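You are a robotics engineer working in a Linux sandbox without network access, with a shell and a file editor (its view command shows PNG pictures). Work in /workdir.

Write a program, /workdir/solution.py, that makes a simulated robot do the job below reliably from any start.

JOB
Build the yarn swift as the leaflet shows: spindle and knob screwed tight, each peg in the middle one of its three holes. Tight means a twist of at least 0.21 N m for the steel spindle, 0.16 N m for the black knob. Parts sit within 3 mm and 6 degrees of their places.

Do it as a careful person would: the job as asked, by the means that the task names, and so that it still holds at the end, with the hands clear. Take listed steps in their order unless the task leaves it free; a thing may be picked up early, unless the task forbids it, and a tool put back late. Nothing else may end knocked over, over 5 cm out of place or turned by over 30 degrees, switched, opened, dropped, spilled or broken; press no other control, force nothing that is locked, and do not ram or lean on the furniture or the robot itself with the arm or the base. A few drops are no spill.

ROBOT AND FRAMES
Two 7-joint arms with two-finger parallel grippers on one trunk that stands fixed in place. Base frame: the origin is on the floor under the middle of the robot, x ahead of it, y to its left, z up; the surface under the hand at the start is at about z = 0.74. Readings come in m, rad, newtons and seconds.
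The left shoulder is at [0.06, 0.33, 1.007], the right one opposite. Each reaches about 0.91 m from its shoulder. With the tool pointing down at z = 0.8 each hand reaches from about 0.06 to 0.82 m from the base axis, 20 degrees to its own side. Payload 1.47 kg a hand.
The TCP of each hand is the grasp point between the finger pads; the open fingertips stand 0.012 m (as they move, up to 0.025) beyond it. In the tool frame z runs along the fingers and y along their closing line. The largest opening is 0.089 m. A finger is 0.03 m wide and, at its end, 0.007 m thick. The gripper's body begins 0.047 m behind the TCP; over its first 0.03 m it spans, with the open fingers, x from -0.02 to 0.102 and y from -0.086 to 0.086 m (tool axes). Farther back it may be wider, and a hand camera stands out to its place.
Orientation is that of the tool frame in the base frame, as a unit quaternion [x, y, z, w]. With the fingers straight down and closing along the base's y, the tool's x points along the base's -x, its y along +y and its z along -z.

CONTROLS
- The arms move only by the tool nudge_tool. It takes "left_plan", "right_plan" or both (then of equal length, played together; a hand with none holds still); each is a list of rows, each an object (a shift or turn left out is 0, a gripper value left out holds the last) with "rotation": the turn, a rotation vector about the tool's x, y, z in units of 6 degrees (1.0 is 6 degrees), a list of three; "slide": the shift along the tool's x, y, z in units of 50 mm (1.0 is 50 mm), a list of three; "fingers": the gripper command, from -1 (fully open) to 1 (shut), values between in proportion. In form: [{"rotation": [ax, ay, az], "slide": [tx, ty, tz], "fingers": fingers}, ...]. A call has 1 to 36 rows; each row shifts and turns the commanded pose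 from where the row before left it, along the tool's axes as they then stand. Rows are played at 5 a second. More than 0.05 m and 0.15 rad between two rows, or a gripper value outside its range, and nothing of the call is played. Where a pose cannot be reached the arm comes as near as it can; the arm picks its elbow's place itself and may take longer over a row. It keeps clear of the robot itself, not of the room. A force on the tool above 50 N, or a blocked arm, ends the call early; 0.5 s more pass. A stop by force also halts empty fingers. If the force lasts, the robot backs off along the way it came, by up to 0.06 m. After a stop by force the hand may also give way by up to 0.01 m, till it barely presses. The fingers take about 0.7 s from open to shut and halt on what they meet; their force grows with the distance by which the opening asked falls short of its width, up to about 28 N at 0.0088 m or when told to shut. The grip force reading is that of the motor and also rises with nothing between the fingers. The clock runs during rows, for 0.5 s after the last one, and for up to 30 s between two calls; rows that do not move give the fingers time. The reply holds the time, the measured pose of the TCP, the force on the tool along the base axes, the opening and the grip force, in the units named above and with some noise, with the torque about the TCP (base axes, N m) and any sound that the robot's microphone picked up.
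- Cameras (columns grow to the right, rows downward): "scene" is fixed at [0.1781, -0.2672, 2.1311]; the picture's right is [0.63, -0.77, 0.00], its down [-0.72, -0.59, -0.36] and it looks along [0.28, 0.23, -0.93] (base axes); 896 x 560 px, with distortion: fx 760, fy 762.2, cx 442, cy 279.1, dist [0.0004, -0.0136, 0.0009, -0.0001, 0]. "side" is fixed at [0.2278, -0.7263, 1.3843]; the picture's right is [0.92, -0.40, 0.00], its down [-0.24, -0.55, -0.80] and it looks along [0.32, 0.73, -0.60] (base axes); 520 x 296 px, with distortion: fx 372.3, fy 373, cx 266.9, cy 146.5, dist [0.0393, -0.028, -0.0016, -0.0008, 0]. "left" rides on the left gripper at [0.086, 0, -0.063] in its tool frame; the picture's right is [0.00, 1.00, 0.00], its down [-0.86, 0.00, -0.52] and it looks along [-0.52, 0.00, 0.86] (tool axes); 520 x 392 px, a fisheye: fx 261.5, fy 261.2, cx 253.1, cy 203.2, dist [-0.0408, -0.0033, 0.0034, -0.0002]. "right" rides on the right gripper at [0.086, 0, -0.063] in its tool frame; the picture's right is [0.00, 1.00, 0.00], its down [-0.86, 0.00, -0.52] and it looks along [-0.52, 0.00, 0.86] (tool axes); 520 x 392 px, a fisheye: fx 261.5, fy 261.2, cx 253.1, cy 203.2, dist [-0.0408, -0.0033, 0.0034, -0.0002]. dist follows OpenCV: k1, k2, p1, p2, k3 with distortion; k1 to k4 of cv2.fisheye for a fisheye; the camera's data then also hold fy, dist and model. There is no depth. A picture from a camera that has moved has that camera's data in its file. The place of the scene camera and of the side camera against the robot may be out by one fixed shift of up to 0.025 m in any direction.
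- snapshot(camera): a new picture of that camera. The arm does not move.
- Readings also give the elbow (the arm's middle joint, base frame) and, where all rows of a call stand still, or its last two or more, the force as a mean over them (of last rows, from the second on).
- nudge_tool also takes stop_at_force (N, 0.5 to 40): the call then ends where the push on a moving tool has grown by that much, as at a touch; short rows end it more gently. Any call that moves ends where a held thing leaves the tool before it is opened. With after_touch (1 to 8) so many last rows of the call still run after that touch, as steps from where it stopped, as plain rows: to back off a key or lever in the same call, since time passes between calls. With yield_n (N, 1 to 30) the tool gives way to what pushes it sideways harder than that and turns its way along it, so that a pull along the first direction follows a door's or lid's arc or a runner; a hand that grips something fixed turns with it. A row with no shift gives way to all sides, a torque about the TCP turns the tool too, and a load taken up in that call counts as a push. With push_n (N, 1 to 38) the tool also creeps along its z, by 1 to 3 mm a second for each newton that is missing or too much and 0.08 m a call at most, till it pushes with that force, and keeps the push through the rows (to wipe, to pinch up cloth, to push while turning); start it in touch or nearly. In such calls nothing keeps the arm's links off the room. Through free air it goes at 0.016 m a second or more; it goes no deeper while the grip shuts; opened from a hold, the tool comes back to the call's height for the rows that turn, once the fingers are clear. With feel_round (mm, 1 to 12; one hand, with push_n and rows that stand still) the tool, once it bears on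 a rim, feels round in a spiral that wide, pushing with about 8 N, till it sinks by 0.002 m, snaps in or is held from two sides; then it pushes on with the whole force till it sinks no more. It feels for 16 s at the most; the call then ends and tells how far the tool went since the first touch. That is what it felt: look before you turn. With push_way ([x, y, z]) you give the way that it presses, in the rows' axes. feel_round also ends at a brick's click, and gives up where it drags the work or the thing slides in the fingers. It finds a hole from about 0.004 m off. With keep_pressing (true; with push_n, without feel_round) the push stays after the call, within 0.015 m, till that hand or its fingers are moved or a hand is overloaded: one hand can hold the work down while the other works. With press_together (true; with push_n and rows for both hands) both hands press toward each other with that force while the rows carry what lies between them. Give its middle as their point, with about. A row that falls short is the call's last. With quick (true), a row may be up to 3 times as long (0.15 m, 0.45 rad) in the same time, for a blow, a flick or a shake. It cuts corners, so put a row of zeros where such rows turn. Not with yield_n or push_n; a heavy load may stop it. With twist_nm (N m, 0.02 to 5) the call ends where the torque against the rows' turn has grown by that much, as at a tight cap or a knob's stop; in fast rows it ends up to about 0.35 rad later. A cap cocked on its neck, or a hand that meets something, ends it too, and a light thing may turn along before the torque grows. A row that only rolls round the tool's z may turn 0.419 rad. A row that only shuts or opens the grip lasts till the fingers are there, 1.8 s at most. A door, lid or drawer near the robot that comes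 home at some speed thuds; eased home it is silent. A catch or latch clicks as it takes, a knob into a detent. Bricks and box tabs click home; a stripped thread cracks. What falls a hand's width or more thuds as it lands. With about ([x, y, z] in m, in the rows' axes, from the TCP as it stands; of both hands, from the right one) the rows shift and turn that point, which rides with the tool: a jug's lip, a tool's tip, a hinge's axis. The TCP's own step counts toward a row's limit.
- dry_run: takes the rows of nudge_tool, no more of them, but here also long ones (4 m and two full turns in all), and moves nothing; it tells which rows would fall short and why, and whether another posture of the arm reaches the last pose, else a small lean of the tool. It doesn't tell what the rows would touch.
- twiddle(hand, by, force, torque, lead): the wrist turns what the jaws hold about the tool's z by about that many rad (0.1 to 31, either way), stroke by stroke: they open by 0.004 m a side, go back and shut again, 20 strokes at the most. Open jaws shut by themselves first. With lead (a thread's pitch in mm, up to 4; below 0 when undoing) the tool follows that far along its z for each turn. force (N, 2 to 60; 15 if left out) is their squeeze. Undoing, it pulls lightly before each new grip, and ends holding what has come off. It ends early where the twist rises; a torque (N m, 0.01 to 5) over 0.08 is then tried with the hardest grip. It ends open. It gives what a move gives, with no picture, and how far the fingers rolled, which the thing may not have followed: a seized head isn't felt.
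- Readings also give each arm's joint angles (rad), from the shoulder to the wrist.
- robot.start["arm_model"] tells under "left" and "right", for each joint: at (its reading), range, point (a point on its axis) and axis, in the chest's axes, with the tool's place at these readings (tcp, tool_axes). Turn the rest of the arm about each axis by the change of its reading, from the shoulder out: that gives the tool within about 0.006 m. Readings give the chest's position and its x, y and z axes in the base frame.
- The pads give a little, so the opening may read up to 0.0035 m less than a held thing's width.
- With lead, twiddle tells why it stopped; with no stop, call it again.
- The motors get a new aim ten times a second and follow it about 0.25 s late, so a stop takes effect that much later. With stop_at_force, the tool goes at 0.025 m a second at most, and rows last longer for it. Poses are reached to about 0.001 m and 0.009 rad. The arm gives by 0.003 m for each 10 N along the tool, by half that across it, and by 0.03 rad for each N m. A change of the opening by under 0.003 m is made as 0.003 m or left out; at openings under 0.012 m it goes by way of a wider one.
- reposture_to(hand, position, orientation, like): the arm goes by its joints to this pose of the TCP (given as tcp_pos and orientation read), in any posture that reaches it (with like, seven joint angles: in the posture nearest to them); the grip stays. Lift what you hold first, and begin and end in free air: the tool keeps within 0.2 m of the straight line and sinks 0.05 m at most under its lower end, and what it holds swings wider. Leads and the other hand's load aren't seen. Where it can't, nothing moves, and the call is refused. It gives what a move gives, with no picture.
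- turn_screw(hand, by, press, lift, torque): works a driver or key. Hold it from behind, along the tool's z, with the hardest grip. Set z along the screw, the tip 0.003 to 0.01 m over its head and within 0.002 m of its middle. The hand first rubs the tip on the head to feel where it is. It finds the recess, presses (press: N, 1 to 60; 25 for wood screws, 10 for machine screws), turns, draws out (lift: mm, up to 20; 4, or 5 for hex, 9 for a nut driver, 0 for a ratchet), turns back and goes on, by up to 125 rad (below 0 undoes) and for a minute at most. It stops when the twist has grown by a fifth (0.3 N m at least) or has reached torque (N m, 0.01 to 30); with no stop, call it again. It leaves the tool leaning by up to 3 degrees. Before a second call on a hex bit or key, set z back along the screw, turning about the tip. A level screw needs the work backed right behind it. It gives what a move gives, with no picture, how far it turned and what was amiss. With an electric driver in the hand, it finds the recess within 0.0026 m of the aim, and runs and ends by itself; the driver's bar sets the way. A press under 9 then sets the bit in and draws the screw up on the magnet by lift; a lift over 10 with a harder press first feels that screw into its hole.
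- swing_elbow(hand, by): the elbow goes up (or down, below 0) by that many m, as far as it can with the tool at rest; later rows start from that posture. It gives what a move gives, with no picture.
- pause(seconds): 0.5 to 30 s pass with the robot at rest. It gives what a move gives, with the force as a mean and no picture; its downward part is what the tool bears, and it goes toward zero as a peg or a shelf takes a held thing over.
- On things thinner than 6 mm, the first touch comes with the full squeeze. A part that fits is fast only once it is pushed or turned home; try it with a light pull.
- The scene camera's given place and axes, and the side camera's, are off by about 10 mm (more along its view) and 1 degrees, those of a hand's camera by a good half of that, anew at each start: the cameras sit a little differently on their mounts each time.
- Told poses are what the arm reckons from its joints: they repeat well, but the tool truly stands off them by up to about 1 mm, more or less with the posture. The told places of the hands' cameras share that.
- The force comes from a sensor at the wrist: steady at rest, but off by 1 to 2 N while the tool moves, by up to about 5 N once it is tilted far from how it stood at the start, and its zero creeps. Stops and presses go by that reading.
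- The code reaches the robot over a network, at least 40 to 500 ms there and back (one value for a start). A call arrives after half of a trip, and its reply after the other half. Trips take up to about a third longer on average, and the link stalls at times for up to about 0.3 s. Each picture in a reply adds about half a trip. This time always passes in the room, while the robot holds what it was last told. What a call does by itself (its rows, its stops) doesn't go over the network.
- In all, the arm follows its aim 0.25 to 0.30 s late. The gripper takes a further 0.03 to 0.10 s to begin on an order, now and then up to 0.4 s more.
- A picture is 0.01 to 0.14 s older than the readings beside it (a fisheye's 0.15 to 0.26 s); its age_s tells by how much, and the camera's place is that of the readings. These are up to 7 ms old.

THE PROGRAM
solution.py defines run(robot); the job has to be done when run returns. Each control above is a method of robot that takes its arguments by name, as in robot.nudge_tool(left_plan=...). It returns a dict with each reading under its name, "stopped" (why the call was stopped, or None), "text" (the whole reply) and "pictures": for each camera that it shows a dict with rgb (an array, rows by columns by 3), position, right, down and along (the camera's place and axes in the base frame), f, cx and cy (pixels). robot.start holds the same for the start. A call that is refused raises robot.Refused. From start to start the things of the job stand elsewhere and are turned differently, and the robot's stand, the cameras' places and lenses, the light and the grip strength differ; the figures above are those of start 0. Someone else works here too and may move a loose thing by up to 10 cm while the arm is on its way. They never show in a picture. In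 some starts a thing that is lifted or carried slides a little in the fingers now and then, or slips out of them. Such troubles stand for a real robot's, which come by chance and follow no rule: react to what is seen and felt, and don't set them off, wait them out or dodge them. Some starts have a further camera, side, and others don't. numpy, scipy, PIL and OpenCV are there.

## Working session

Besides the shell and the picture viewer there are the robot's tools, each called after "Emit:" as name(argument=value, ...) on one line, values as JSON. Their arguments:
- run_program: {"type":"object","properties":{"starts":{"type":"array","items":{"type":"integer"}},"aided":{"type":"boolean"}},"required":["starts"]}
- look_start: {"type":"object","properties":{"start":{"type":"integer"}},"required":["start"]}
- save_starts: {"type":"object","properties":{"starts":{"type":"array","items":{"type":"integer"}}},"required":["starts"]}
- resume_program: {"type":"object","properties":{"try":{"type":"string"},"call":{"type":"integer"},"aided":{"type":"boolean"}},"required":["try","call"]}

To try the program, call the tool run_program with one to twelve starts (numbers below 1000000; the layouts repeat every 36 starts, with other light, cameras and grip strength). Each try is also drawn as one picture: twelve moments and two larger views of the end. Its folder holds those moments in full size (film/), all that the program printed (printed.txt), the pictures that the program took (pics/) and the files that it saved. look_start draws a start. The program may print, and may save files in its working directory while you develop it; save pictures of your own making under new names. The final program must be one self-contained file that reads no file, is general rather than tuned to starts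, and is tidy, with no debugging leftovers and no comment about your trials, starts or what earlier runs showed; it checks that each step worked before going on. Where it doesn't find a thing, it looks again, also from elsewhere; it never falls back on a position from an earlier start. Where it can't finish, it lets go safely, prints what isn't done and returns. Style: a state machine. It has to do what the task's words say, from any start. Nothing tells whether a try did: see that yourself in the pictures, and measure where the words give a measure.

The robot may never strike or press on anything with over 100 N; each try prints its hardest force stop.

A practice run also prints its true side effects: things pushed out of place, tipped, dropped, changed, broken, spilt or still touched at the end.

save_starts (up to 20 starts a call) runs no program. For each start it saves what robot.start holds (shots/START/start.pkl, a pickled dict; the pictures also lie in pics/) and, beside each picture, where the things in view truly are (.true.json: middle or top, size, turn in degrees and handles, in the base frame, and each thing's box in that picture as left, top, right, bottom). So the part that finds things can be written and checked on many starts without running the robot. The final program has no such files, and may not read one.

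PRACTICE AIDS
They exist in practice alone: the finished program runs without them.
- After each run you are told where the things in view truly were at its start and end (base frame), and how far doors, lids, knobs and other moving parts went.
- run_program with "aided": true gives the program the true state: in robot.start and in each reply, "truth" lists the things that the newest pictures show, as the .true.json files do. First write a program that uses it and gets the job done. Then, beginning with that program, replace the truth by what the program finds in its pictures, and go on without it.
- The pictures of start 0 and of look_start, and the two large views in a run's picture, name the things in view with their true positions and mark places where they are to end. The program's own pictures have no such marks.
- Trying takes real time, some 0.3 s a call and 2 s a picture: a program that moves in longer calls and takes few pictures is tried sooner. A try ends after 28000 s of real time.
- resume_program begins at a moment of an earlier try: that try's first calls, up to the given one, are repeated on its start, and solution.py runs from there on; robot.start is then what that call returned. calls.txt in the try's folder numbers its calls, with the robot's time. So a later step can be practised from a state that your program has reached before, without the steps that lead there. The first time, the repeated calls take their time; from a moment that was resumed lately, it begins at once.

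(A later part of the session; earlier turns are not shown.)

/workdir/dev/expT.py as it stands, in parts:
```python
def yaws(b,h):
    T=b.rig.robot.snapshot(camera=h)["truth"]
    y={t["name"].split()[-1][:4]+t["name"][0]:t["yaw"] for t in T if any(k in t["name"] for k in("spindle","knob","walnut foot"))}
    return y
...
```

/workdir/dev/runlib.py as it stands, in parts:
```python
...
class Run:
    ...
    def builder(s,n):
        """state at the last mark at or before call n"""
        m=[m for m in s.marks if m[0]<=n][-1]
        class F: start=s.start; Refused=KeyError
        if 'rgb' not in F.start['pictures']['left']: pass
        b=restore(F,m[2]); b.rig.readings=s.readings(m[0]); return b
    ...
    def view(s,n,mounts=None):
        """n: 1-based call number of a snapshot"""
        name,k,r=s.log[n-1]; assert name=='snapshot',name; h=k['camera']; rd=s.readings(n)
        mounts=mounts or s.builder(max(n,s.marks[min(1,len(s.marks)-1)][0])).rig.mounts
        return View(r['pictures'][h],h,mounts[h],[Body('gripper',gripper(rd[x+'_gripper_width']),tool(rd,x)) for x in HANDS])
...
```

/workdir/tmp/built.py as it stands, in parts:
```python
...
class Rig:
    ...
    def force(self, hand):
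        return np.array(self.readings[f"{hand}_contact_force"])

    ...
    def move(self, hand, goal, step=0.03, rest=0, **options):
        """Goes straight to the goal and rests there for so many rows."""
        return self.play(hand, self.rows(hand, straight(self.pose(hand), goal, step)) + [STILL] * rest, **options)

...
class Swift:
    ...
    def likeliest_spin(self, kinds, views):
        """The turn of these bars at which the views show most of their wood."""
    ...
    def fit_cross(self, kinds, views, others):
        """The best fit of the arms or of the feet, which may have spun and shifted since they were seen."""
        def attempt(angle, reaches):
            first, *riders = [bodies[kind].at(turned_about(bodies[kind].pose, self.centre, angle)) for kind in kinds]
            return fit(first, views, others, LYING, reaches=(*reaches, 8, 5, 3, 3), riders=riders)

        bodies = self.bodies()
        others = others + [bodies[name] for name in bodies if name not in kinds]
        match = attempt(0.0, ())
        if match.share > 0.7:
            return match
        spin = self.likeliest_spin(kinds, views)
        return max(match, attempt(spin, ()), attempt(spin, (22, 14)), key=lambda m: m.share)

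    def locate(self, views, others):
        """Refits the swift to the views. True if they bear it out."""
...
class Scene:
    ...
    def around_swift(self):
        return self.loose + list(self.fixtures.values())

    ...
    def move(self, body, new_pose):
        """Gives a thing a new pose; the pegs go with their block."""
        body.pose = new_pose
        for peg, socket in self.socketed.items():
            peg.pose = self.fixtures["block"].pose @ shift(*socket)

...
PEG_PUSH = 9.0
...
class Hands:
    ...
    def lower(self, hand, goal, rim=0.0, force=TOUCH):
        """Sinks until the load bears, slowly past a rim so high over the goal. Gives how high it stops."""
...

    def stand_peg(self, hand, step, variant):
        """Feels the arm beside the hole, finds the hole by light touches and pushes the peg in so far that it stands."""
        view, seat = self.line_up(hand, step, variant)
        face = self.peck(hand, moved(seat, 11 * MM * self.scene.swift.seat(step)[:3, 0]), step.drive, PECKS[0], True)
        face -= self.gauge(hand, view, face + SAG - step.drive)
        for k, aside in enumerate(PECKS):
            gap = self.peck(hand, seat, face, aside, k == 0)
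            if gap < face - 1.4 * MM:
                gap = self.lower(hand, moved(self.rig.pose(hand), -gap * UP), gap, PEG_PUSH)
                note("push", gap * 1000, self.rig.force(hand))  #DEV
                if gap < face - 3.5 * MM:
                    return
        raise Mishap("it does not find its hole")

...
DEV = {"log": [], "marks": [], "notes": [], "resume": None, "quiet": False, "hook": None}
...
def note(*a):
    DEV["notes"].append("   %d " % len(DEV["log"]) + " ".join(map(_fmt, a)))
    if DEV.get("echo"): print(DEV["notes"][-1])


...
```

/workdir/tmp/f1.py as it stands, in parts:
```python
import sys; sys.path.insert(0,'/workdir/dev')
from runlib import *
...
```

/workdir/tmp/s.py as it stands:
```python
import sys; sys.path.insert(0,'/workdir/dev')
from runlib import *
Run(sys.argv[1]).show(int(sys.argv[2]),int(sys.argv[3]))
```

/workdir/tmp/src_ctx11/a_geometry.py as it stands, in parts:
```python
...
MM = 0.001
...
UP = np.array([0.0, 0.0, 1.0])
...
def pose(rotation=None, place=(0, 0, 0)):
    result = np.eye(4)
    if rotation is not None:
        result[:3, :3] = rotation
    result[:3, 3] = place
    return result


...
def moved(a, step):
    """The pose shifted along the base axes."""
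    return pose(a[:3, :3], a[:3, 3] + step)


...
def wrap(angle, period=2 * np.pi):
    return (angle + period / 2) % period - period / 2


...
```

View /workdir/tmp/a.png

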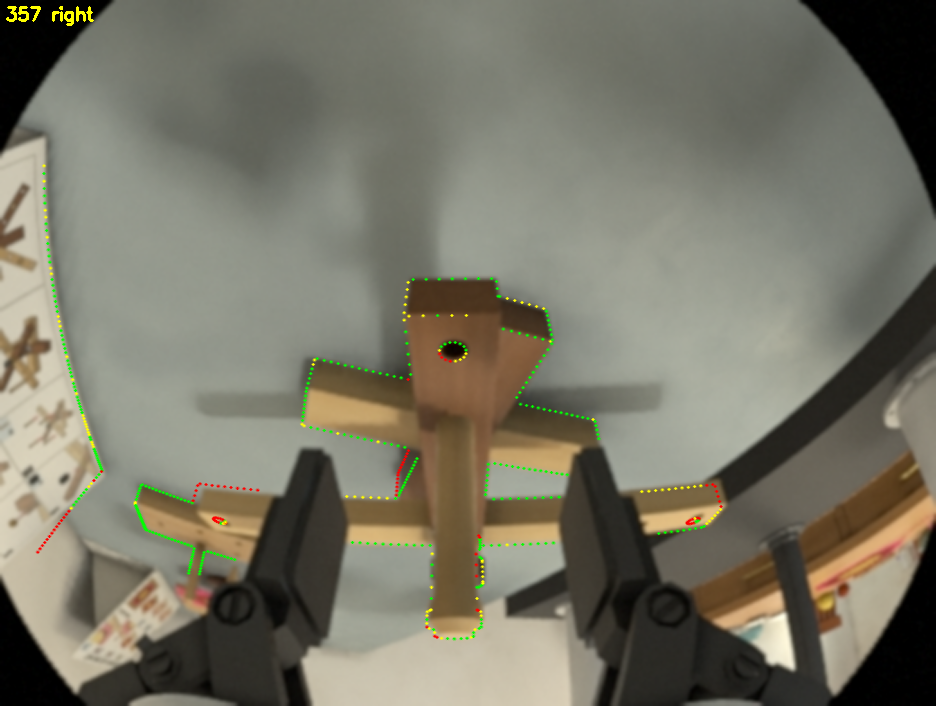

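```bash
cd /workdir; grep -n -B22 -A14 "does not find its hole" runs/043_start92/notes.txt; python3 tmp/s.py 043_start92 318 346
```

```text
253-   318 cross beech arm 0.86 212 234
254-   318 cross beech foot 0.71 78 93
255-   318 swift [-0.24 -0.07 0.0] [35.0 125.0 23.7 114.4]
256-   320 grip 28.10 19.90 [-0.40 0.30 0.40]
257-   322 slid? 0.68 5 7 0.84 11 12
258-   322 load 1 [-0.44 -0.07 -0.00] [-0.02 -0.06 -0.00] 0.68 5
259-   322 cross beech arm 0.82 206 229
260-   322 cross beech foot 0.66 46 57
261-   322 swift [0.78 -0.39 0.0] [34.8 125.0 23.9 114.0]
262-   322 aim walnut arm [-0.06 0.27 -0.00] 0.77 87
263-   327 gap 14.80 [-0.10 -0.10 1.1]
264-   332 gap 14.40 [0.10 -0.30 -0.10]
265-   334 gap 13.70 [0.20 -0.30 -0.20]
266-   337 gap 14.60 [-0.40 0.0 0.60]
267-   339 gap 14.60 [-0.20 0.50 0.20]
268-   341 gap 17.10 [-0.30 0.0 0.60]
269-   344 gap 16.90 [0.10 0.0 0.90]
270-   347 gap 15.70 [-0.90 0.40 0.70]
271-   350 gap 13.80 [0.50 -0.20 -0.20]
272-   352 gap 16.40 [-0.50 -0.10 0.30]
273-   355 gap 14.40 [0.50 -0.70 -0.60]
274-   358 gap 17.30 [0.10 -0.10 0.20]
275:   358 MISHAP it does not find its hole
276-358 t=920 RECOVER peg 2
277-361 t=926 SEARCH peg 2
278-   365 missing []
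279-365 t=934 MOUNT peg 2
280-   367 cross beech arm 0.86 203 226
281-   367 cross beech foot 0.81 80 90
282-   367 swift [-0.77 0.75 0.0] [35.0 125.1 24.3 114.3]
283-   369 grip 28.10 21.10 [-0.70 0.20 -0.20]
284-   371 slid? 0.68 5 8 1.00 13 13
285-   371 load 1 [-0.09 0.28 -0.00] [0.23 -0.01 0.00] 0.68 5
286-   371 cross beech arm 0.83 207 230
287-   371 cross beech foot 0.66 46 56
288-   371 swift [0.18 -0.79 0.0] [34.7 124.9 24.4 114.2]
289-   371 aim walnut arm [0.13 0.31 -0.00] 0.76 86
318 snap right
319 nudge r 15 {'stop_at_force': 4} t866.6 [ 542.4 -216.   842.8] F [-0.3, 0.5, 0.1] M [-0.08, -0.05, 0.02] w57.6 
320 nudge r 1 {} t867.9 [ 542.4 -216.   843. ] F [-0.4, 0.3, 0.4] M [-0.06, -0.04, 0.03] w28.1 
321 nudge l 12 {} t871.0 [437.5  17.9 918.6] F [0.0, 0.0, 0.3] M [-0.01, 0.0, -0.01] w13.6 
322 snap left
323 nudge l 1 {} t873.0 [433.8  29.  911.7] F [0.1, -0.2, -0.1] M [0.03, 0.01, -0.02] w13.6 
324 nudge l 3 {} t874.2 [433.2  28.  900.5] F [-0.4, 0.1, 0.0] M [-0.01, -0.05, -0.01] w13.6 
325 nudge l 3 {} t875.5 [433.1  29.1 900.4] F [-0.2, 0.3, 0.1] M [-0.05, -0.02, -0.01] w13.6 
326 nudge l 3 {} t876.8 [433.1  29.1 900.4] F [-0.2, 0.0, 0.1] M [0.0, -0.03, -0.01] w13.6 
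327 nudge l 20 {'stop_at_force': 3.0} t879.1 [434.   27.9 893.4] F [-0.1, -0.1, 1.1] M [0.01, -0.04, -0.01] w13.6 stopped in row 8 (left hand): the force on the tool changed by as much as was asked; the commanded pose now lies on the row's line, as far along as the tool got
328 nudge l 1 {} t880.0 [438.1  18.8 911.7] F [0.1, -0.3, 0.4] M [0.03, 0.01, -0.01] w13.6 
329 nudge l 3 {} t881.2 [436.9  19.  900.7] F [-0.1, 0.2, 0.2] M [-0.03, 0.0, -0.01] w13.6 
330 nudge l 3 {} t882.5 [438.   18.9 899.5] F [0.0, -0.1, 0.0] M [0.01, 0.01, -0.01] w13.6 
331 nudge l 3 {} t883.8 [438.3  18.7 900.6] F [-0.1, -0.3, -0.2] M [0.04, -0.01, -0.01] w13.6 
332 nudge l 20 {'stop_at_force': 3.0} t886.2 [437.8  18.2 893. ] F [0.1, -0.3, -0.1] M [-0.05, -0.03, -0.01] w13.6 stopped in row 9 (left hand): the force on the tool changed by as much as was asked; the commanded pose now lies on the row's line, as far along as the tool got
333 nudge l 1 {} t887.1 [437.4  18.5 896.7] F [-0.3, -0.1, -2.2] M [-0.03, -0.02, -0.01] w13.6 
334 nudge l 18 {'stop_at_force': 3.0} t889.2 [437.6  18.7 892.3] F [0.2, -0.3, -0.2] M [-0.03, -0.04, -0.01] w13.6 stopped in row 7 (left hand): the force on the tool changed by as much as was asked; the commanded pose now lies on the row's line, as far along as the tool got
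335 nudge l 1 {} t890.1 [437.1  19.7 896.2] F [0.2, -1.5, -3.4] M [-0.1, -0.05, -0.01] w13.6 
336 nudge r 2 {} t891.2 [ 542.9 -216.5  843.5] F [-0.2, 1.0, 0.1] M [-0.12, -0.1, -0.05] w28.1 
337 nudge l 18 {'stop_at_force': 3.0} t893.1 [438.2  17.6 893.2] F [-0.4, 0.0, 0.6] M [0.01, -0.04, -0.01] w13.6 stopped in row 6 (left hand): the force on the tool changed by as much as was asked; the commanded pose now lies on the row's line, as far along as the tool got
338 nudge l 1 {} t894.0 [438.   17.8 896.5] F [-0.4, 0.1, -2.3] M [0.0, -0.01, -0.02] w13.6 
339 nudge l 17 {'stop_at_force': 3.0} t895.8 [438.1  17.2 893.2] F [-0.2, 0.5, 0.2] M [-0.02, -0.04, -0.01] w13.6 stopped in row 6 (left hand): the force on the tool changed by as much as was asked; the commanded pose now lies on the row's line, as far along as the tool got
340 nudge l 1 {} t896.7 [437.5  17.4 896.2] F [-0.2, 0.4, -2.5] M [-0.02, -0.04, -0.01] w13.6 
341 nudge l 17 {'stop_at_force': 3.0} t898.3 [438.9  19.9 895.7] F [-0.3, 0.0, 0.6] M [-0.01, -0.04, -0.01] w13.6 stopped in row 4 (left hand): the force on the tool changed by as much as was asked; the commanded pose now lies on the row's line, as far along as the tool got
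342 nudge l 1 {} t899.1 [439.   19.9 897. ] F [-0.3, -0.1, 0.0] M [0.02, -0.03, 0.0] w13.6 
343 nudge r 2 {} t900.2 [ 542.8 -216.4  843.4] F [-0.2, 0.4, -0.2] M [-0.12, -0.08, 0.0] w28.1 
344 nudge l 18 {'stop_at_force': 3.0} t901.8 [435.7  19.6 895.5] F [0.1, 0.0, 0.9] M [0.01, 0.01, -0.01] w13.6 stopped in row 5 (left hand): the force on the tool changed by as much as was asked; the commanded pose now lies on the row's line, as far along as the tool got
345 nudge l 1 {} t902.7 [435.8  19.6 897.3] F [-0.4, -0.2, -0.3] M [0.02, -0.06, 0.0] w13.6 
346 nudge r 2 {} t903.8 [ 542.8 -216.4  843.5] F [-0.1, 0.3, -0.1] M [-0.06, -0.03, 0.0] w28.1 
```

```bash
cd /workdir; cat src/c_arms.py; grep -n "def wrap" -A4 src/a_geometry.py
```

```text
# ---------------------------------------------------------------------------------------------
# The arms
# ---------------------------------------------------------------------------------------------

ROW_SHIFT, ROW_TURN, ROW_ROLL = 0.05, 0.14, 0.41
WRIST, WRIST_CRANK, ARM_LENGTH = np.array([0, 0, -0.247]), 0.076, 0.645
STILL = {"slide": [0.0, 0.0, 0.0]}


class Mishap(Exception):
    """A step did not go as planned. place: where to look for the trouble, if not under the hands."""

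    def __init__(self, text, place=None):
        super().__init__(text)
        self.place = place


def attitude_of(tool):
    """The tool's heading, and the rotation vector that swings it away from pointing straight down."""
    swing = unit(np.cross(-UP, tool[:3, 2])) * np.arccos(np.clip(-tool[2, 2], -1, 1))
    return bearing(-(turn(*-swing) @ tool)[:3, 0]), swing


class Arm:
    """One arm's kinematics. Its twist is the last joint's share of the tool's heading."""

    def __init__(self, start, hand):
        model = start["arm_model"][hand]
        chest = pose(np.array(start["chest axes"]).T, start["chest position"])
        self.side = SIDE[hand]
        self.zero, self.limits = np.array(model["at"]), np.array(model["range"])
        self.pivots = apply(chest, model["point"])
        self.axes = unit(np.array(model["axis"]) @ chest[:3, :3].T)
        self.home = chest @ pose(np.array(model["tool_axes"]).T, model["tcp"])

    def azimuth(self, place):
        return bearing(place - self.pivots[0])

    def twist(self, tool):
        return wrap(attitude_of(tool)[0] - self.azimuth(tool[:3, 3]) - np.pi)

    def upright(self, place, twist=0.0):
        """The pose at this place that points straight down."""
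        return moved(pointing_down(self.azimuth(place) + np.pi + twist), place)

    def strain(self, tool):
        """A cost for how awkward the pose is."""
        tilt = np.pi - lean(tool)
        if tilt > 95 * DEG or self.side * tool[1, 3] < -0.22 or (twist := abs(self.twist(tool))) > 155 * DEG:
            return np.inf
        wrist = norm((apply(tool, WRIST) - self.pivots[0])[:2])
        return (twist / (100 * DEG)) ** 4 + (tilt / (45 * DEG)) ** 2 + 2 * wrist + 40 * max(wrist - 0.66, 0)

    def drawn_in(self, tool):
        """The pose, brought toward the shoulder if the arm is too short for it."""
        way = apply(tool, WRIST) - self.pivots[0]
        excess = np.hypot(norm(np.cross(way, tool[:3, 2])) - WRIST_CRANK, way @ tool[:3, 2]) - ARM_LENGTH
        return moved(tool, -1.1 * max(excess, 0) * unit(way * [1, 1, 0]))

    def span(self, tool):
        """Points on the way from the shoulder to the wrist, seen from above."""
        return np.linspace(self.pivots[0], apply(tool, WRIST), 24)[:, :2]

    def forward(self, angles):
        """The tool's pose, and each joint's pivot and axis."""
        chain, pivots, axes = np.eye(4), [], []
        for pivot, axis, angle in zip(self.pivots, self.axes, angles - self.zero):
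            pivots.append(apply(chain, pivot))
            axes.append(chain[:3, :3] @ axis)
            step = turn(*axis * angle)
            step[:3, 3] = pivot - step[:3, :3] @ pivot
            chain = chain @ step
        return chain @ self.home, np.array(pivots), np.array(axes)

    def solve(self, goal):
        """Joint angles with the elbow up that reach the pose with room to spare, or None."""
        angles = np.array([-self.side * self.azimuth(goal[:3, 3]), 0.3, 0, 1.6, 0, 1.2, self.side * self.twist(goal)])
        low, high = self.limits[:, 0] + [0.1, 0.1, 0.1, 0.4, 0.1, 0.1, 0.2], self.limits[:, 1] - 0.2
        for _ in range(30):
            tool, pivots, axes = self.forward(angles)
            error = np.r_[(goal - tool)[:3, 3], 0.3 * cv2.Rodrigues(goal[:3, :3] @ tool[:3, :3].T)[0].ravel()]
            if norm(error) < 1 * MM:
                return angles
            slopes = np.vstack([np.cross(axes, tool[:3, 3] - pivots).T, 0.3 * axes.T])
            step = slopes.T @ np.linalg.solve(slopes @ slopes.T + 4e-4 * np.eye(6), error)
            angles = np.clip(angles + step * min(1, 0.4 / np.abs(step).max()), low, high)
        return None

    def reaches(self, *poses):
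        return all(np.isfinite(self.strain(tool)) and self.solve(tool) is not None for tool in poses)


def straight(start, goal, step):
    """Poses on the straight way to the goal, a row apart."""
    way, rotation = (goal - start)[:3, 3], rotation_between(start, goal)
    count = int(max(norm(way) / step, norm(rotation) / ROW_TURN)) + 1
    return [moved(start @ turn(*rotation * k / count), way * k / count) for k in range(1, count + 1)]


def arc(start, centre, angle, step=ROW_TURN):
    """Poses that turn about the upright line through centre, a row apart."""
    count = int(abs(angle) / step) + 1
    return [turned_about(start, centre, angle * k / count) for k in range(1, count + 1)]


def fingers_row(opening):
    return {"fingers": float(np.clip(1 - 2 * opening / WIDEST, -1, 1))}


class Rig:
    """The robot's controls in terms of poses, and its latest readings."""

    def __init__(self, robot):
        self.robot, self.readings = robot, robot.start
        self.arms = {hand: Arm(robot.start, hand) for hand in HANDS}
        self.mounts = {hand: told_mount(robot.start["pictures"][hand], self.pose(hand)) for hand in HANDS}

    def pose(self, hand):
        return pose(Rotation.from_quat(self.readings[f"{hand}_orientation"]).as_matrix(), self.readings[f"{hand}_tcp_pos"])

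    def opening(self, hand):
        return self.readings[f"{hand}_gripper_width"]

    def force(self, hand):
        return np.array(self.readings[f"{hand}_contact_force"])

    def torque(self, hand, centre):
        """The torque on the tool about the upright line through centre."""
        return self.readings[f"{hand}_moment"][2] + np.cross(self.pose(hand)[:3, 3] - centre, self.force(hand))[2]

    def has_drifted(self, hand):
        """Whether the arm's posture is far from the usual one for its pose."""
        usual = self.arms[hand].solve(self.pose(hand))
        return usual is not None and np.abs(usual - self.readings[f"{hand}_joint angles"]).max() > 0.8

    def gripper(self, hand):
        return Body("gripper", gripper(self.opening(hand)), self.pose(hand))

    def call(self, control, **arguments):
        """Runs a control. True if it stopped at the force or torque that was asked for."""
        try:
            self.readings = getattr(self.robot, control)(**arguments)
        except self.robot.Refused as refusal:
            raise Mishap(f"{control} was refused: {refusal}") from refusal
        stopped = self.readings["stopped"]
        if stopped and "asked" not in stopped:
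            raise Mishap(stopped)
        return bool(stopped)

    def play(self, hand, rows, **options):
        return any(self.call("nudge_tool", **{f"{hand}_plan": rows[first:first + 36]}, **options)
                   for first in range(0, len(rows), 36))

    def rows(self, hand, path):
        """The rows that take the tool through the poses, one for each unless it is too far."""
        start = self.pose(hand)
        path = [step for a, b in itertools.pairwise([start] + path) for step in straight(a, b, 0.048)]
        return [{"slide": ((inverse(a) @ b)[:3, 3] / ROW_SHIFT).tolist(),
                 "rotation": (rotation_between(a, b) / (6 * DEG)).tolist()}
                for a, b in itertools.pairwise([start] + path)]

    def move(self, hand, goal, step=0.03, rest=0, **options):
        """Goes straight to the goal and rests there for so many rows."""
        return self.play(hand, self.rows(hand, straight(self.pose(hand), goal, step)) + [STILL] * rest, **options)

    def shift_both(self, places, step, **options):
        """Shifts both hands together, each to its place."""
        ways = {hand: places[hand] - self.pose(hand)[:3, 3] for hand in HANDS}
        shares = np.linspace(0, 1, int(max(map(norm, ways.values())) / step) + 2)[1:]
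        return self.call("nudge_tool", **options, **{
            f"{hand}_plan": self.rows(hand, [moved(self.pose(hand), share * way) for share in shares]) + [STILL] * 2
            for hand, way in ways.items()})

    def is_at(self, hand, goal, distance, angle):
        now = self.pose(hand)
        return norm((goal - now)[:3, 3]) < distance and norm(rotation_between(now, goal)) < angle

    def move_exactly(self, hand, goal):
        for _ in range(3):
            self.move(hand, goal, 0.02, rest=2)
            if self.is_at(hand, goal, 0.45 * MM, 0.4 * DEG):
                break

    def reposture(self, hand, goal):
        angles = self.arms[hand].solve(goal)
        if angles is None:
            raise Mishap(f"the {hand} arm cannot reach its goal")
        self.call("reposture_to", hand=hand, position=goal[:3, 3].tolist(), like=angles.tolist(),
                  orientation=Rotation.from_matrix(goal[:3, :3]).as_quat().tolist())

    def set_fingers(self, hand, opening):
        self.play(hand, [fingers_row(opening)])

    def roll_rows(self, angle):
        count = int(abs(angle) / ROW_ROLL) + 1
        return [{"rotation": [0.0, 0.0, float(angle / count / (6 * DEG))]}] * count

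    def look(self, hand, covers=()):
        """A view from a hand that has come to rest. covers: what else is in the picture and to be left out."""
        picture = self.robot.snapshot(camera=hand)["pictures"][hand]
        return View(picture, hand, self.mounts[hand], [*map(self.gripper, HANDS), *covers])
90:def wrap(angle, period=2 * np.pi):
91-    return (angle + period / 2) % period - period / 2
92-
93-
94-def lean(a):
```

```bash
cd /workdir; grep -h -B3 " push " runs/043_start9[0-4]/notes.txt | grep -E "gap|push" | awk '{printf "%s:%s ", $2,$3; if($2=="push") print ""}' | head -40
```

```text
gap:14.20 gap:12.00 push:6.90 
gap:14.66 gap:9.86 push:-1.14 
gap:14.82 gap:12.42 push:7.42 
gap:14.94 gap:12.54 push:8.04 
gap:14.00 gap:11.70 push:5.20 
gap:14.60 gap:10.80 push:2.60 
gap:13.60 gap:8.80 push:-1.80 
gap:14.80 gap:10.40 push:-1.80 
gap:11.67 push:5.57 
gap:14.60 gap:11.10 push:-2.00 
gap:14.20 gap:9.70 push:-1.20 
gap:14.70 gap:9.60 push:-1.20 
gap:14.90 gap:11.30 push:6.10 
gap:14.87 gap:11.27 push:7.37 
gap:14.55 gap:11.85 push:6.65 
gap:14.70 gap:11.60 push:5.10 
gap:14.00 gap:8.00 push:-1.20 
gap:14.90 gap:10.20 push:-1.70 
gap:14.30 gap:11.90 push:8.30 
gap:14.80 gap:8.90 push:-1.40 
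```

```bash
cd /workdir; cp -r src tmp/src_before_p13; cat > tmp/p13.py <<'E'
import sys; sys.path.insert(0,'/workdir/dev'); from sub import *
sub(S,'''        spin = self.likeliest_spin(kinds, views)
        return max(''','''        # A cross has the same outline after each quarter turn, so one that roughly fits has made none.
        spin = wrap(self.likeliest_spin(kinds, views), np.pi / 2 if match.share > 0.4 else np.pi)
        return max(''')
sub(K,'''    def stand_peg(self''','''    def is_held_back(self, hand):
        """Whether the load resists a short lift."""
        self.rig.move(hand, moved(self.rig.pose(hand), 4 * MM * UP))
        note("lift", self.rig.force(hand)[2] - self.loads[hand].hanging)  #DEV
        return self.rig.force(hand)[2] < self.loads[hand].hanging - 1.7

    def stand_peg(self''')
sub(K,'''            if gap < face - 1.4 * MM:
                gap = self.lower(hand, moved(self.rig.pose(hand), -gap * UP), gap, PEG_PUSH)
''','''            home = moved(self.rig.pose(hand), -gap * UP)
            if gap < face - 1.4 * MM or self.is_held_back(hand):
                gap = self.lower(hand, home, gap, PEG_PUSH)
''')
E
python3 tmp/p13.py; cat > tmp/f2.py <<'E'
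import sys; sys.path.insert(0,'/workdir/dev')
from runlib import *
R=Run('043_start95')
b=R.builder(357); v=R.view(357); sw=b.scene.swift
print(sw.locate([v],b.scene.around_swift()), np.degrees(list(sw.yaws.values())), sw.centre)
E
python3 tmp/f2.py; cat src/a_geometry.py
```

```text
True [   5.069   96.769 -153.899  -65.118] [ 0.522 -0.107  0.74 ]
"""Builds the yarn swift: feet, spindle, spacer, rings, arms, knob and pegs, in the leaflet's order.

The hand cameras are calibrated on the parts themselves and every part is located by fitting its
outline. Grasps and paths are checked against a model of the table top. A state machine runs the
steps; each step looks before it grips, checks its result, and is taken up again after a mishap.
"""
import itertools
from collections import Counter
from dataclasses import dataclass
from enum import Enum, auto
from functools import cached_property, lru_cache

import cv2
import numpy as np
from scipy.ndimage import map_coordinates
from scipy.spatial import cKDTree
from scipy.spatial.transform import Rotation

MM = 0.001
DEG = np.pi / 180
TABLE = 0.740
UP = np.array([0.0, 0.0, 1.0])
HANDS = ("left", "right")
SIDE = {"left": 1.0, "right": -1.0}
OTHER = {"left": "right", "right": "left"}
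WIDEST = 0.0888
PITCH = 1.25 * MM


# ---------------------------------------------------------------------------------------------
# Poses (4 x 4 matrices)
# ---------------------------------------------------------------------------------------------

def pose(rotation=None, place=(0, 0, 0)):
    result = np.eye(4)
    if rotation is not None:
        result[:3, :3] = rotation
    result[:3, 3] = place
    return result


def shift(x=0.0, y=0.0, z=0.0):
    return pose(place=(x, y, z))


def turn(x=0.0, y=0.0, z=0.0):
    """The pose that turns by the rotation vector (x, y, z)."""
    return pose(cv2.Rodrigues(np.array([x, y, z], float))[0])


def inverse(a):
    return pose(a[:3, :3].T, -a[:3, :3].T @ a[:3, 3])


def apply(a, points):
    return np.asarray(points, float) @ a[:3, :3].T + a[:3, 3]


def moved(a, step):
    """The pose shifted along the base axes."""
    return pose(a[:3, :3], a[:3, 3] + step)


def turned_about(a, centre, angle):
    """The pose turned about the upright line through centre."""
    return shift(*centre) @ turn(z=angle) @ shift(*-np.asarray(centre)) @ a


def rotation_between(a, b):
    """The rotation vector from pose a to pose b, in the axes of a."""
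    return Rotation.from_matrix(a[:3, :3].T @ b[:3, :3]).as_rotvec()


def norm(v):
    return np.linalg.norm(v, axis=-1)


def unit(v):
    return v / (norm(v)[..., None] + 1e-12)


def level(angle):
    return np.array([np.cos(angle), np.sin(angle), 0.0])


def bearing(v):
    return np.arctan2(v[1], v[0])


def wrap(angle, period=2 * np.pi):
    return (angle + period / 2) % period - period / 2


def lean(a):
    """The angle between the pose's z axis and the vertical."""
    return np.arccos(np.clip(a[2, 2], -1, 1))


def pointing_down(heading, tilt=0.0):
    """A tool pose whose camera looks along heading, its fingers tilted that way by tilt."""
    return turn(z=heading) @ turn(y=np.pi - tilt)


# ---------------------------------------------------------------------------------------------
# Shapes
# ---------------------------------------------------------------------------------------------

class Shape:
    """A union of boxes (x0, x1, y0, y1, z0, z1) and drums about z (radius, z0, z1), given in mm.

    Holes (x, y, z, radius, facing) are rims on faces that look up (1) or down (-1) along z.
    """

    def __init__(self, material, boxes=(), drums=(), holes=(), spacing=4.0):
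        self.material = material
        self.boxes = np.array(boxes, float).reshape(-1, 3, 2) * MM
        self.drums = np.array(drums, float).reshape(-1, 3) * MM
        self.holes = np.array(holes, float).reshape(-1, 5) * [MM, MM, MM, MM, 1]
        self.spacing = spacing * MM
        self.hulls = [np.array(list(itertools.product(*box))) for box in self.boxes]
        self.hulls += [np.vstack([self.circle(r, z, 16)[0] for z in ends]) for r, *ends in self.drums]
        self.corners = np.vstack(self.hulls)
        self.middle = (self.corners.min(0) + self.corners.max(0)) / 2
        self.radius = norm(self.corners - self.middle).max()

    @staticmethod
    def circle(radius, z, count):
        """Points on a circle about the z axis, and their tangents."""
        a = (np.arange(count) + 0.5) * 2 * np.pi / count
        return (np.c_[radius * np.cos(a), radius * np.sin(a), np.full(count, z)],
                np.c_[-np.sin(a), np.cos(a), np.zeros(count)])

    def steps(self, low, high, margin=0.0):
        return np.linspace(low + margin, high - margin, int((high - low) / self.spacing) + 2)

    @cached_property
    def skin(self):
        """Points all over the surface."""
        points = [np.array(np.meshgrid(*[self.steps(*span) for span in box])).reshape(3, -1).T
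                  for box in self.boxes]
        points += [self.circle(radius, z, 20)[0] for r, *ends in self.drums
                   for z in self.steps(*ends) for radius in (r, r / 2)]
        points = np.vstack(points)
        return points[self.distance(points) > -0.2 * MM]

    @cached_property
    def edges(self):
        """Points on the sharp edges, their tangents, and which way a hole's rim faces (else 0)."""
        found = []
        for box, axis in itertools.product(self.boxes, range(3)):
            spans = [self.steps(*span, 1.5 * MM) if k == axis else span for k, span in enumerate(box)]
            points = np.array(np.meshgrid(*spans)).reshape(3, -1).T
            found.append((points, np.tile(np.eye(3)[axis], (len(points), 1)), 0))
        for radius, *ends in self.drums:
            found += [(*self.circle(radius, z, int(8 + radius / (0.6 * MM))), 0) for z in ends]
        for x, y, z, radius, facing in self.holes:
            points, tangents = self.circle(radius, z, 16)
            found.append((points + [x, y, 0], tangents, facing))
        return (np.vstack([f[0] for f in found]), np.vstack([f[1] for f in found]),
                np.concatenate([np.full(len(f[0]), f[2]) for f in found]))

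    def flanks(self, eye):
        """Points on the lines where the drums turn away from an eye."""
        points = [np.zeros((0, 3))]
        for radius, *ends in self.drums:
            if norm(eye[:2]) > 1.05 * radius:
                for side in (-1, 1):
                    rim = radius * level(bearing(eye) + side * np.arccos(radius / norm(eye[:2])))
                    points.append(rim + np.outer(self.steps(*ends, 1.0 * MM), UP))
        return np.vstack(points)

    def distance(self, points):
        """The signed distance of each point from the shape."""
        best = np.full(len(points), np.inf)
        excess = [np.abs(points - box.mean(1)) - np.diff(box).T / 2 for box in self.boxes]
        excess += [np.c_[norm(points[:, :2]) - r, np.abs(points[:, 2] - (a + b) / 2) - (b - a) / 2]
                   for r, a, b in self.drums]
        for e in excess:
            best = np.minimum(best, norm(np.maximum(e, 0)) + np.minimum(e.max(1), 0))
        return best

    def cast(self, eye, rays):
        """How far along each ray the shape is hit; infinity for a miss."""
        rays = np.where(np.abs(rays) < 1e-9, 1e-9, rays)
        spans = []
        for box in self.boxes:
            a, b = (box[:, 0] - eye) / rays, (box[:, 1] - eye) / rays
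            spans.append((np.minimum(a, b).max(1), np.maximum(a, b).min(1)))
        for radius, low, high in self.drums:
            flat = (rays[:, :2] ** 2).sum(1)
            centre = -(rays[:, :2] @ eye[:2]) / flat
            square = centre ** 2 - (eye[:2] @ eye[:2] - radius ** 2) / flat
            half = np.where(square > 0, np.sqrt(np.abs(square)), -1.0)
            a, b = (low - eye[2]) / rays[:, 2], (high - eye[2]) / rays[:, 2]
            spans.append((np.maximum(centre - half, np.minimum(a, b)),
                          np.minimum(centre + half, np.maximum(a, b))))
        return np.min([np.where((near < far) & (near > 0), near, np.inf) for near, far in spans], 0)


def bar(material, length, width, height, notch_up, hole_places, hole_radius):
    """A bar with a half-lap notch in its middle."""
    x, y, gap = length / 2, width / 2, width / 2 + 0.5
    bridge = (0, height / 2) if notch_up else (height / 2, height)
    holes = [(0, 0, bridge[1], hole_radius, 1), (0, 0, bridge[0], hole_radius, -1)]
    for place, side in itertools.product(hole_places, (-1, 1)):
        holes += [(side * place, 0, height, hole_radius, 1), (side * place, 0, 0, hole_radius, -1)]
    return Shape(material, holes=holes, spacing=5.0, boxes=[
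        (-x, -gap, -y, y, 0, height), (gap, x, -y, y, 0, height), (-gap, gap, -y, y, *bridge)])


def chamfered(radius, low, high):
    return [(radius, low + 1.3, high - 1.3), (radius - 1.3, low, high)]


def sleeve(material, radius, height, bore):
    return Shape(material, drums=chamfered(radius, 0, height), holes=[(0, 0, height, bore, 1), (0, 0, 0, bore, -1)])


# Each part's origin is the middle of its underside as it sits in the finished swift.
SHAPES = {
    "beech foot": bar("beech", 200, 38, 26, True, (), 4.35),
    "walnut foot": bar("walnut", 200, 38, 26, False, (), 4.35),
    "beech arm": bar("beech", 330, 28, 18, True, (70, 110, 150), 4.2),
    "walnut arm": bar("walnut", 330, 28, 18, False, (70, 110, 150), 4.2),
    "spacer": sleeve("walnut", 13.6, 26, 4.3),
    "ring": sleeve("brass", 13.2, 8, 4.6),
    "spindle": Shape("steel", drums=[(3.8, 0, 21), *chamfered(14.6, 21, 37), (4, 37, 107), (3.2, 107, 108)], spacing=3.0),
    "knob": Shape("black", drums=[(8, 0, 6), (14.1, 6, 20)]),
    "peg": Shape("beech", drums=[(3.9, 0, 15), (7, 15, 86), (8.2, 86, 90.5), (5.8, 90.5, 93.5)]),
    "block": Shape("beech", boxes=[(-82.5, 82.5, -47.5, 47.5, 0, 26)], holes=[(55, 0, 26, 4.55, 1)], spacing=5.0),
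    "leaflet": Shape("paper", boxes=[(0, 3, -210, 210, 0, 282)], spacing=5.5),
}
LEAFLET_LEAN = 20 * DEG
PEG_SOCKETS = [(x * MM, y * MM, 11 * MM) for x in (-50, 0) for y in (-25, 25)]
PEG_RADIUS = 110 * MM
FINGERTIPS = Shape("black", spacing=1.5, boxes=[
    (-x, x, *sorted((side * inner, side * outer)), -22, tip) for side in (-1, 1)
    for x, inner, outer, tip in ((14.2, 44.4, 46.4, 10.8), (15, 46.4, 52, 10.7))])


def fingertip(opening):
    """How far the fingertips stand beyond the TCP; the fingers swing on links."""
    return np.sqrt(0.055 ** 2 - (0.035465 - (WIDEST - opening) / 2) ** 2) - 0.030039


@lru_cache(maxsize=None)
def gripper_shape(opening_mm):
    half, tip = opening_mm / 2, fingertip(opening_mm * MM) / MM
    boxes = [(-20, 30, -48, 48, -77, -47), (-38, 40, -48, 48, -150, -77), (-58, -33, -22, 22, -122, -78),
             (73, 110, -18, 18, -100, -62), (30, 85, -12, 12, -125, -85)]
    for side in (-1, 1):
        for x, inner, outer, low, high in ((15, 0, 7, tip - 12, tip), (15, 0, 12, tip - 45, tip - 12),
                                           (17, 0, 25, tip - 64, tip - 42), (18, 5, 42, -88, tip - 64)):
            boxes.append((-x, x, *sorted((side * (half + inner), side * (half + outer))), low, high))
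    return Shape("black", boxes=boxes, drums=[(48, -270, -150)], spacing=10.0)


def gripper(opening):
    """The gripper with its camera and the wrist, in the tool frame."""
    return gripper_shape(int(round(min(max(opening, 0.0), WIDEST) / MM)))


@dataclass(eq=False)
class Body:
    """A shape at a pose. A part's kind is its key in SHAPES."""
    kind: str
    shape: Shape
    pose: np.ndarray

    @property
    def place(self):
        return self.pose[:3, 3]

    @property
    def middle(self):
        return apply(self.pose, self.shape.middle)

    def at(self, new_pose):
        return Body(self.kind, self.shape, new_pose)

    def skin(self):
        return apply(self.pose, self.shape.skin)

    def distance(self, points):
        return self.shape.distance(apply(inverse(self.pose), points))

    def cast(self, eye, rays):
        return self.shape.cast(apply(inverse(self.pose), eye), rays @ self.pose[:3, :3])


def part(kind, part_pose):
    return Body(kind, SHAPES[kind], part_pose)


def resting(kind, attitude):
    """The pose of a part that lies in that attitude, its middle over the origin, on z = 0."""
    shape = SHAPES[kind]
    middle = apply(attitude, shape.middle)
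    return shift(-middle[0], -middle[1], -apply(attitude, shape.corners)[:, 2].min()) @ attitude


# The ways in which each part can lie; the first is the usual one.
BAR_ATTITUDES = [np.eye(4), turn(x=np.pi), turn(x=np.pi / 2)]
ATTITUDES = {kind: BAR_ATTITUDES for kind in SHAPES if kind.endswith(("foot", "arm"))}
ATTITUDES.update({
    "spacer": [np.eye(4), turn(y=np.pi / 2)],
    "ring": [np.eye(4), turn(y=np.pi / 2)],
    "knob": [np.eye(4), turn(y=np.pi), turn(y=np.pi / 2)],
    "spindle": [turn(y=98.5 * DEG), np.eye(4)],
    "peg": [turn(y=88.8 * DEG)],
    "block": [np.eye(4)],
})
```

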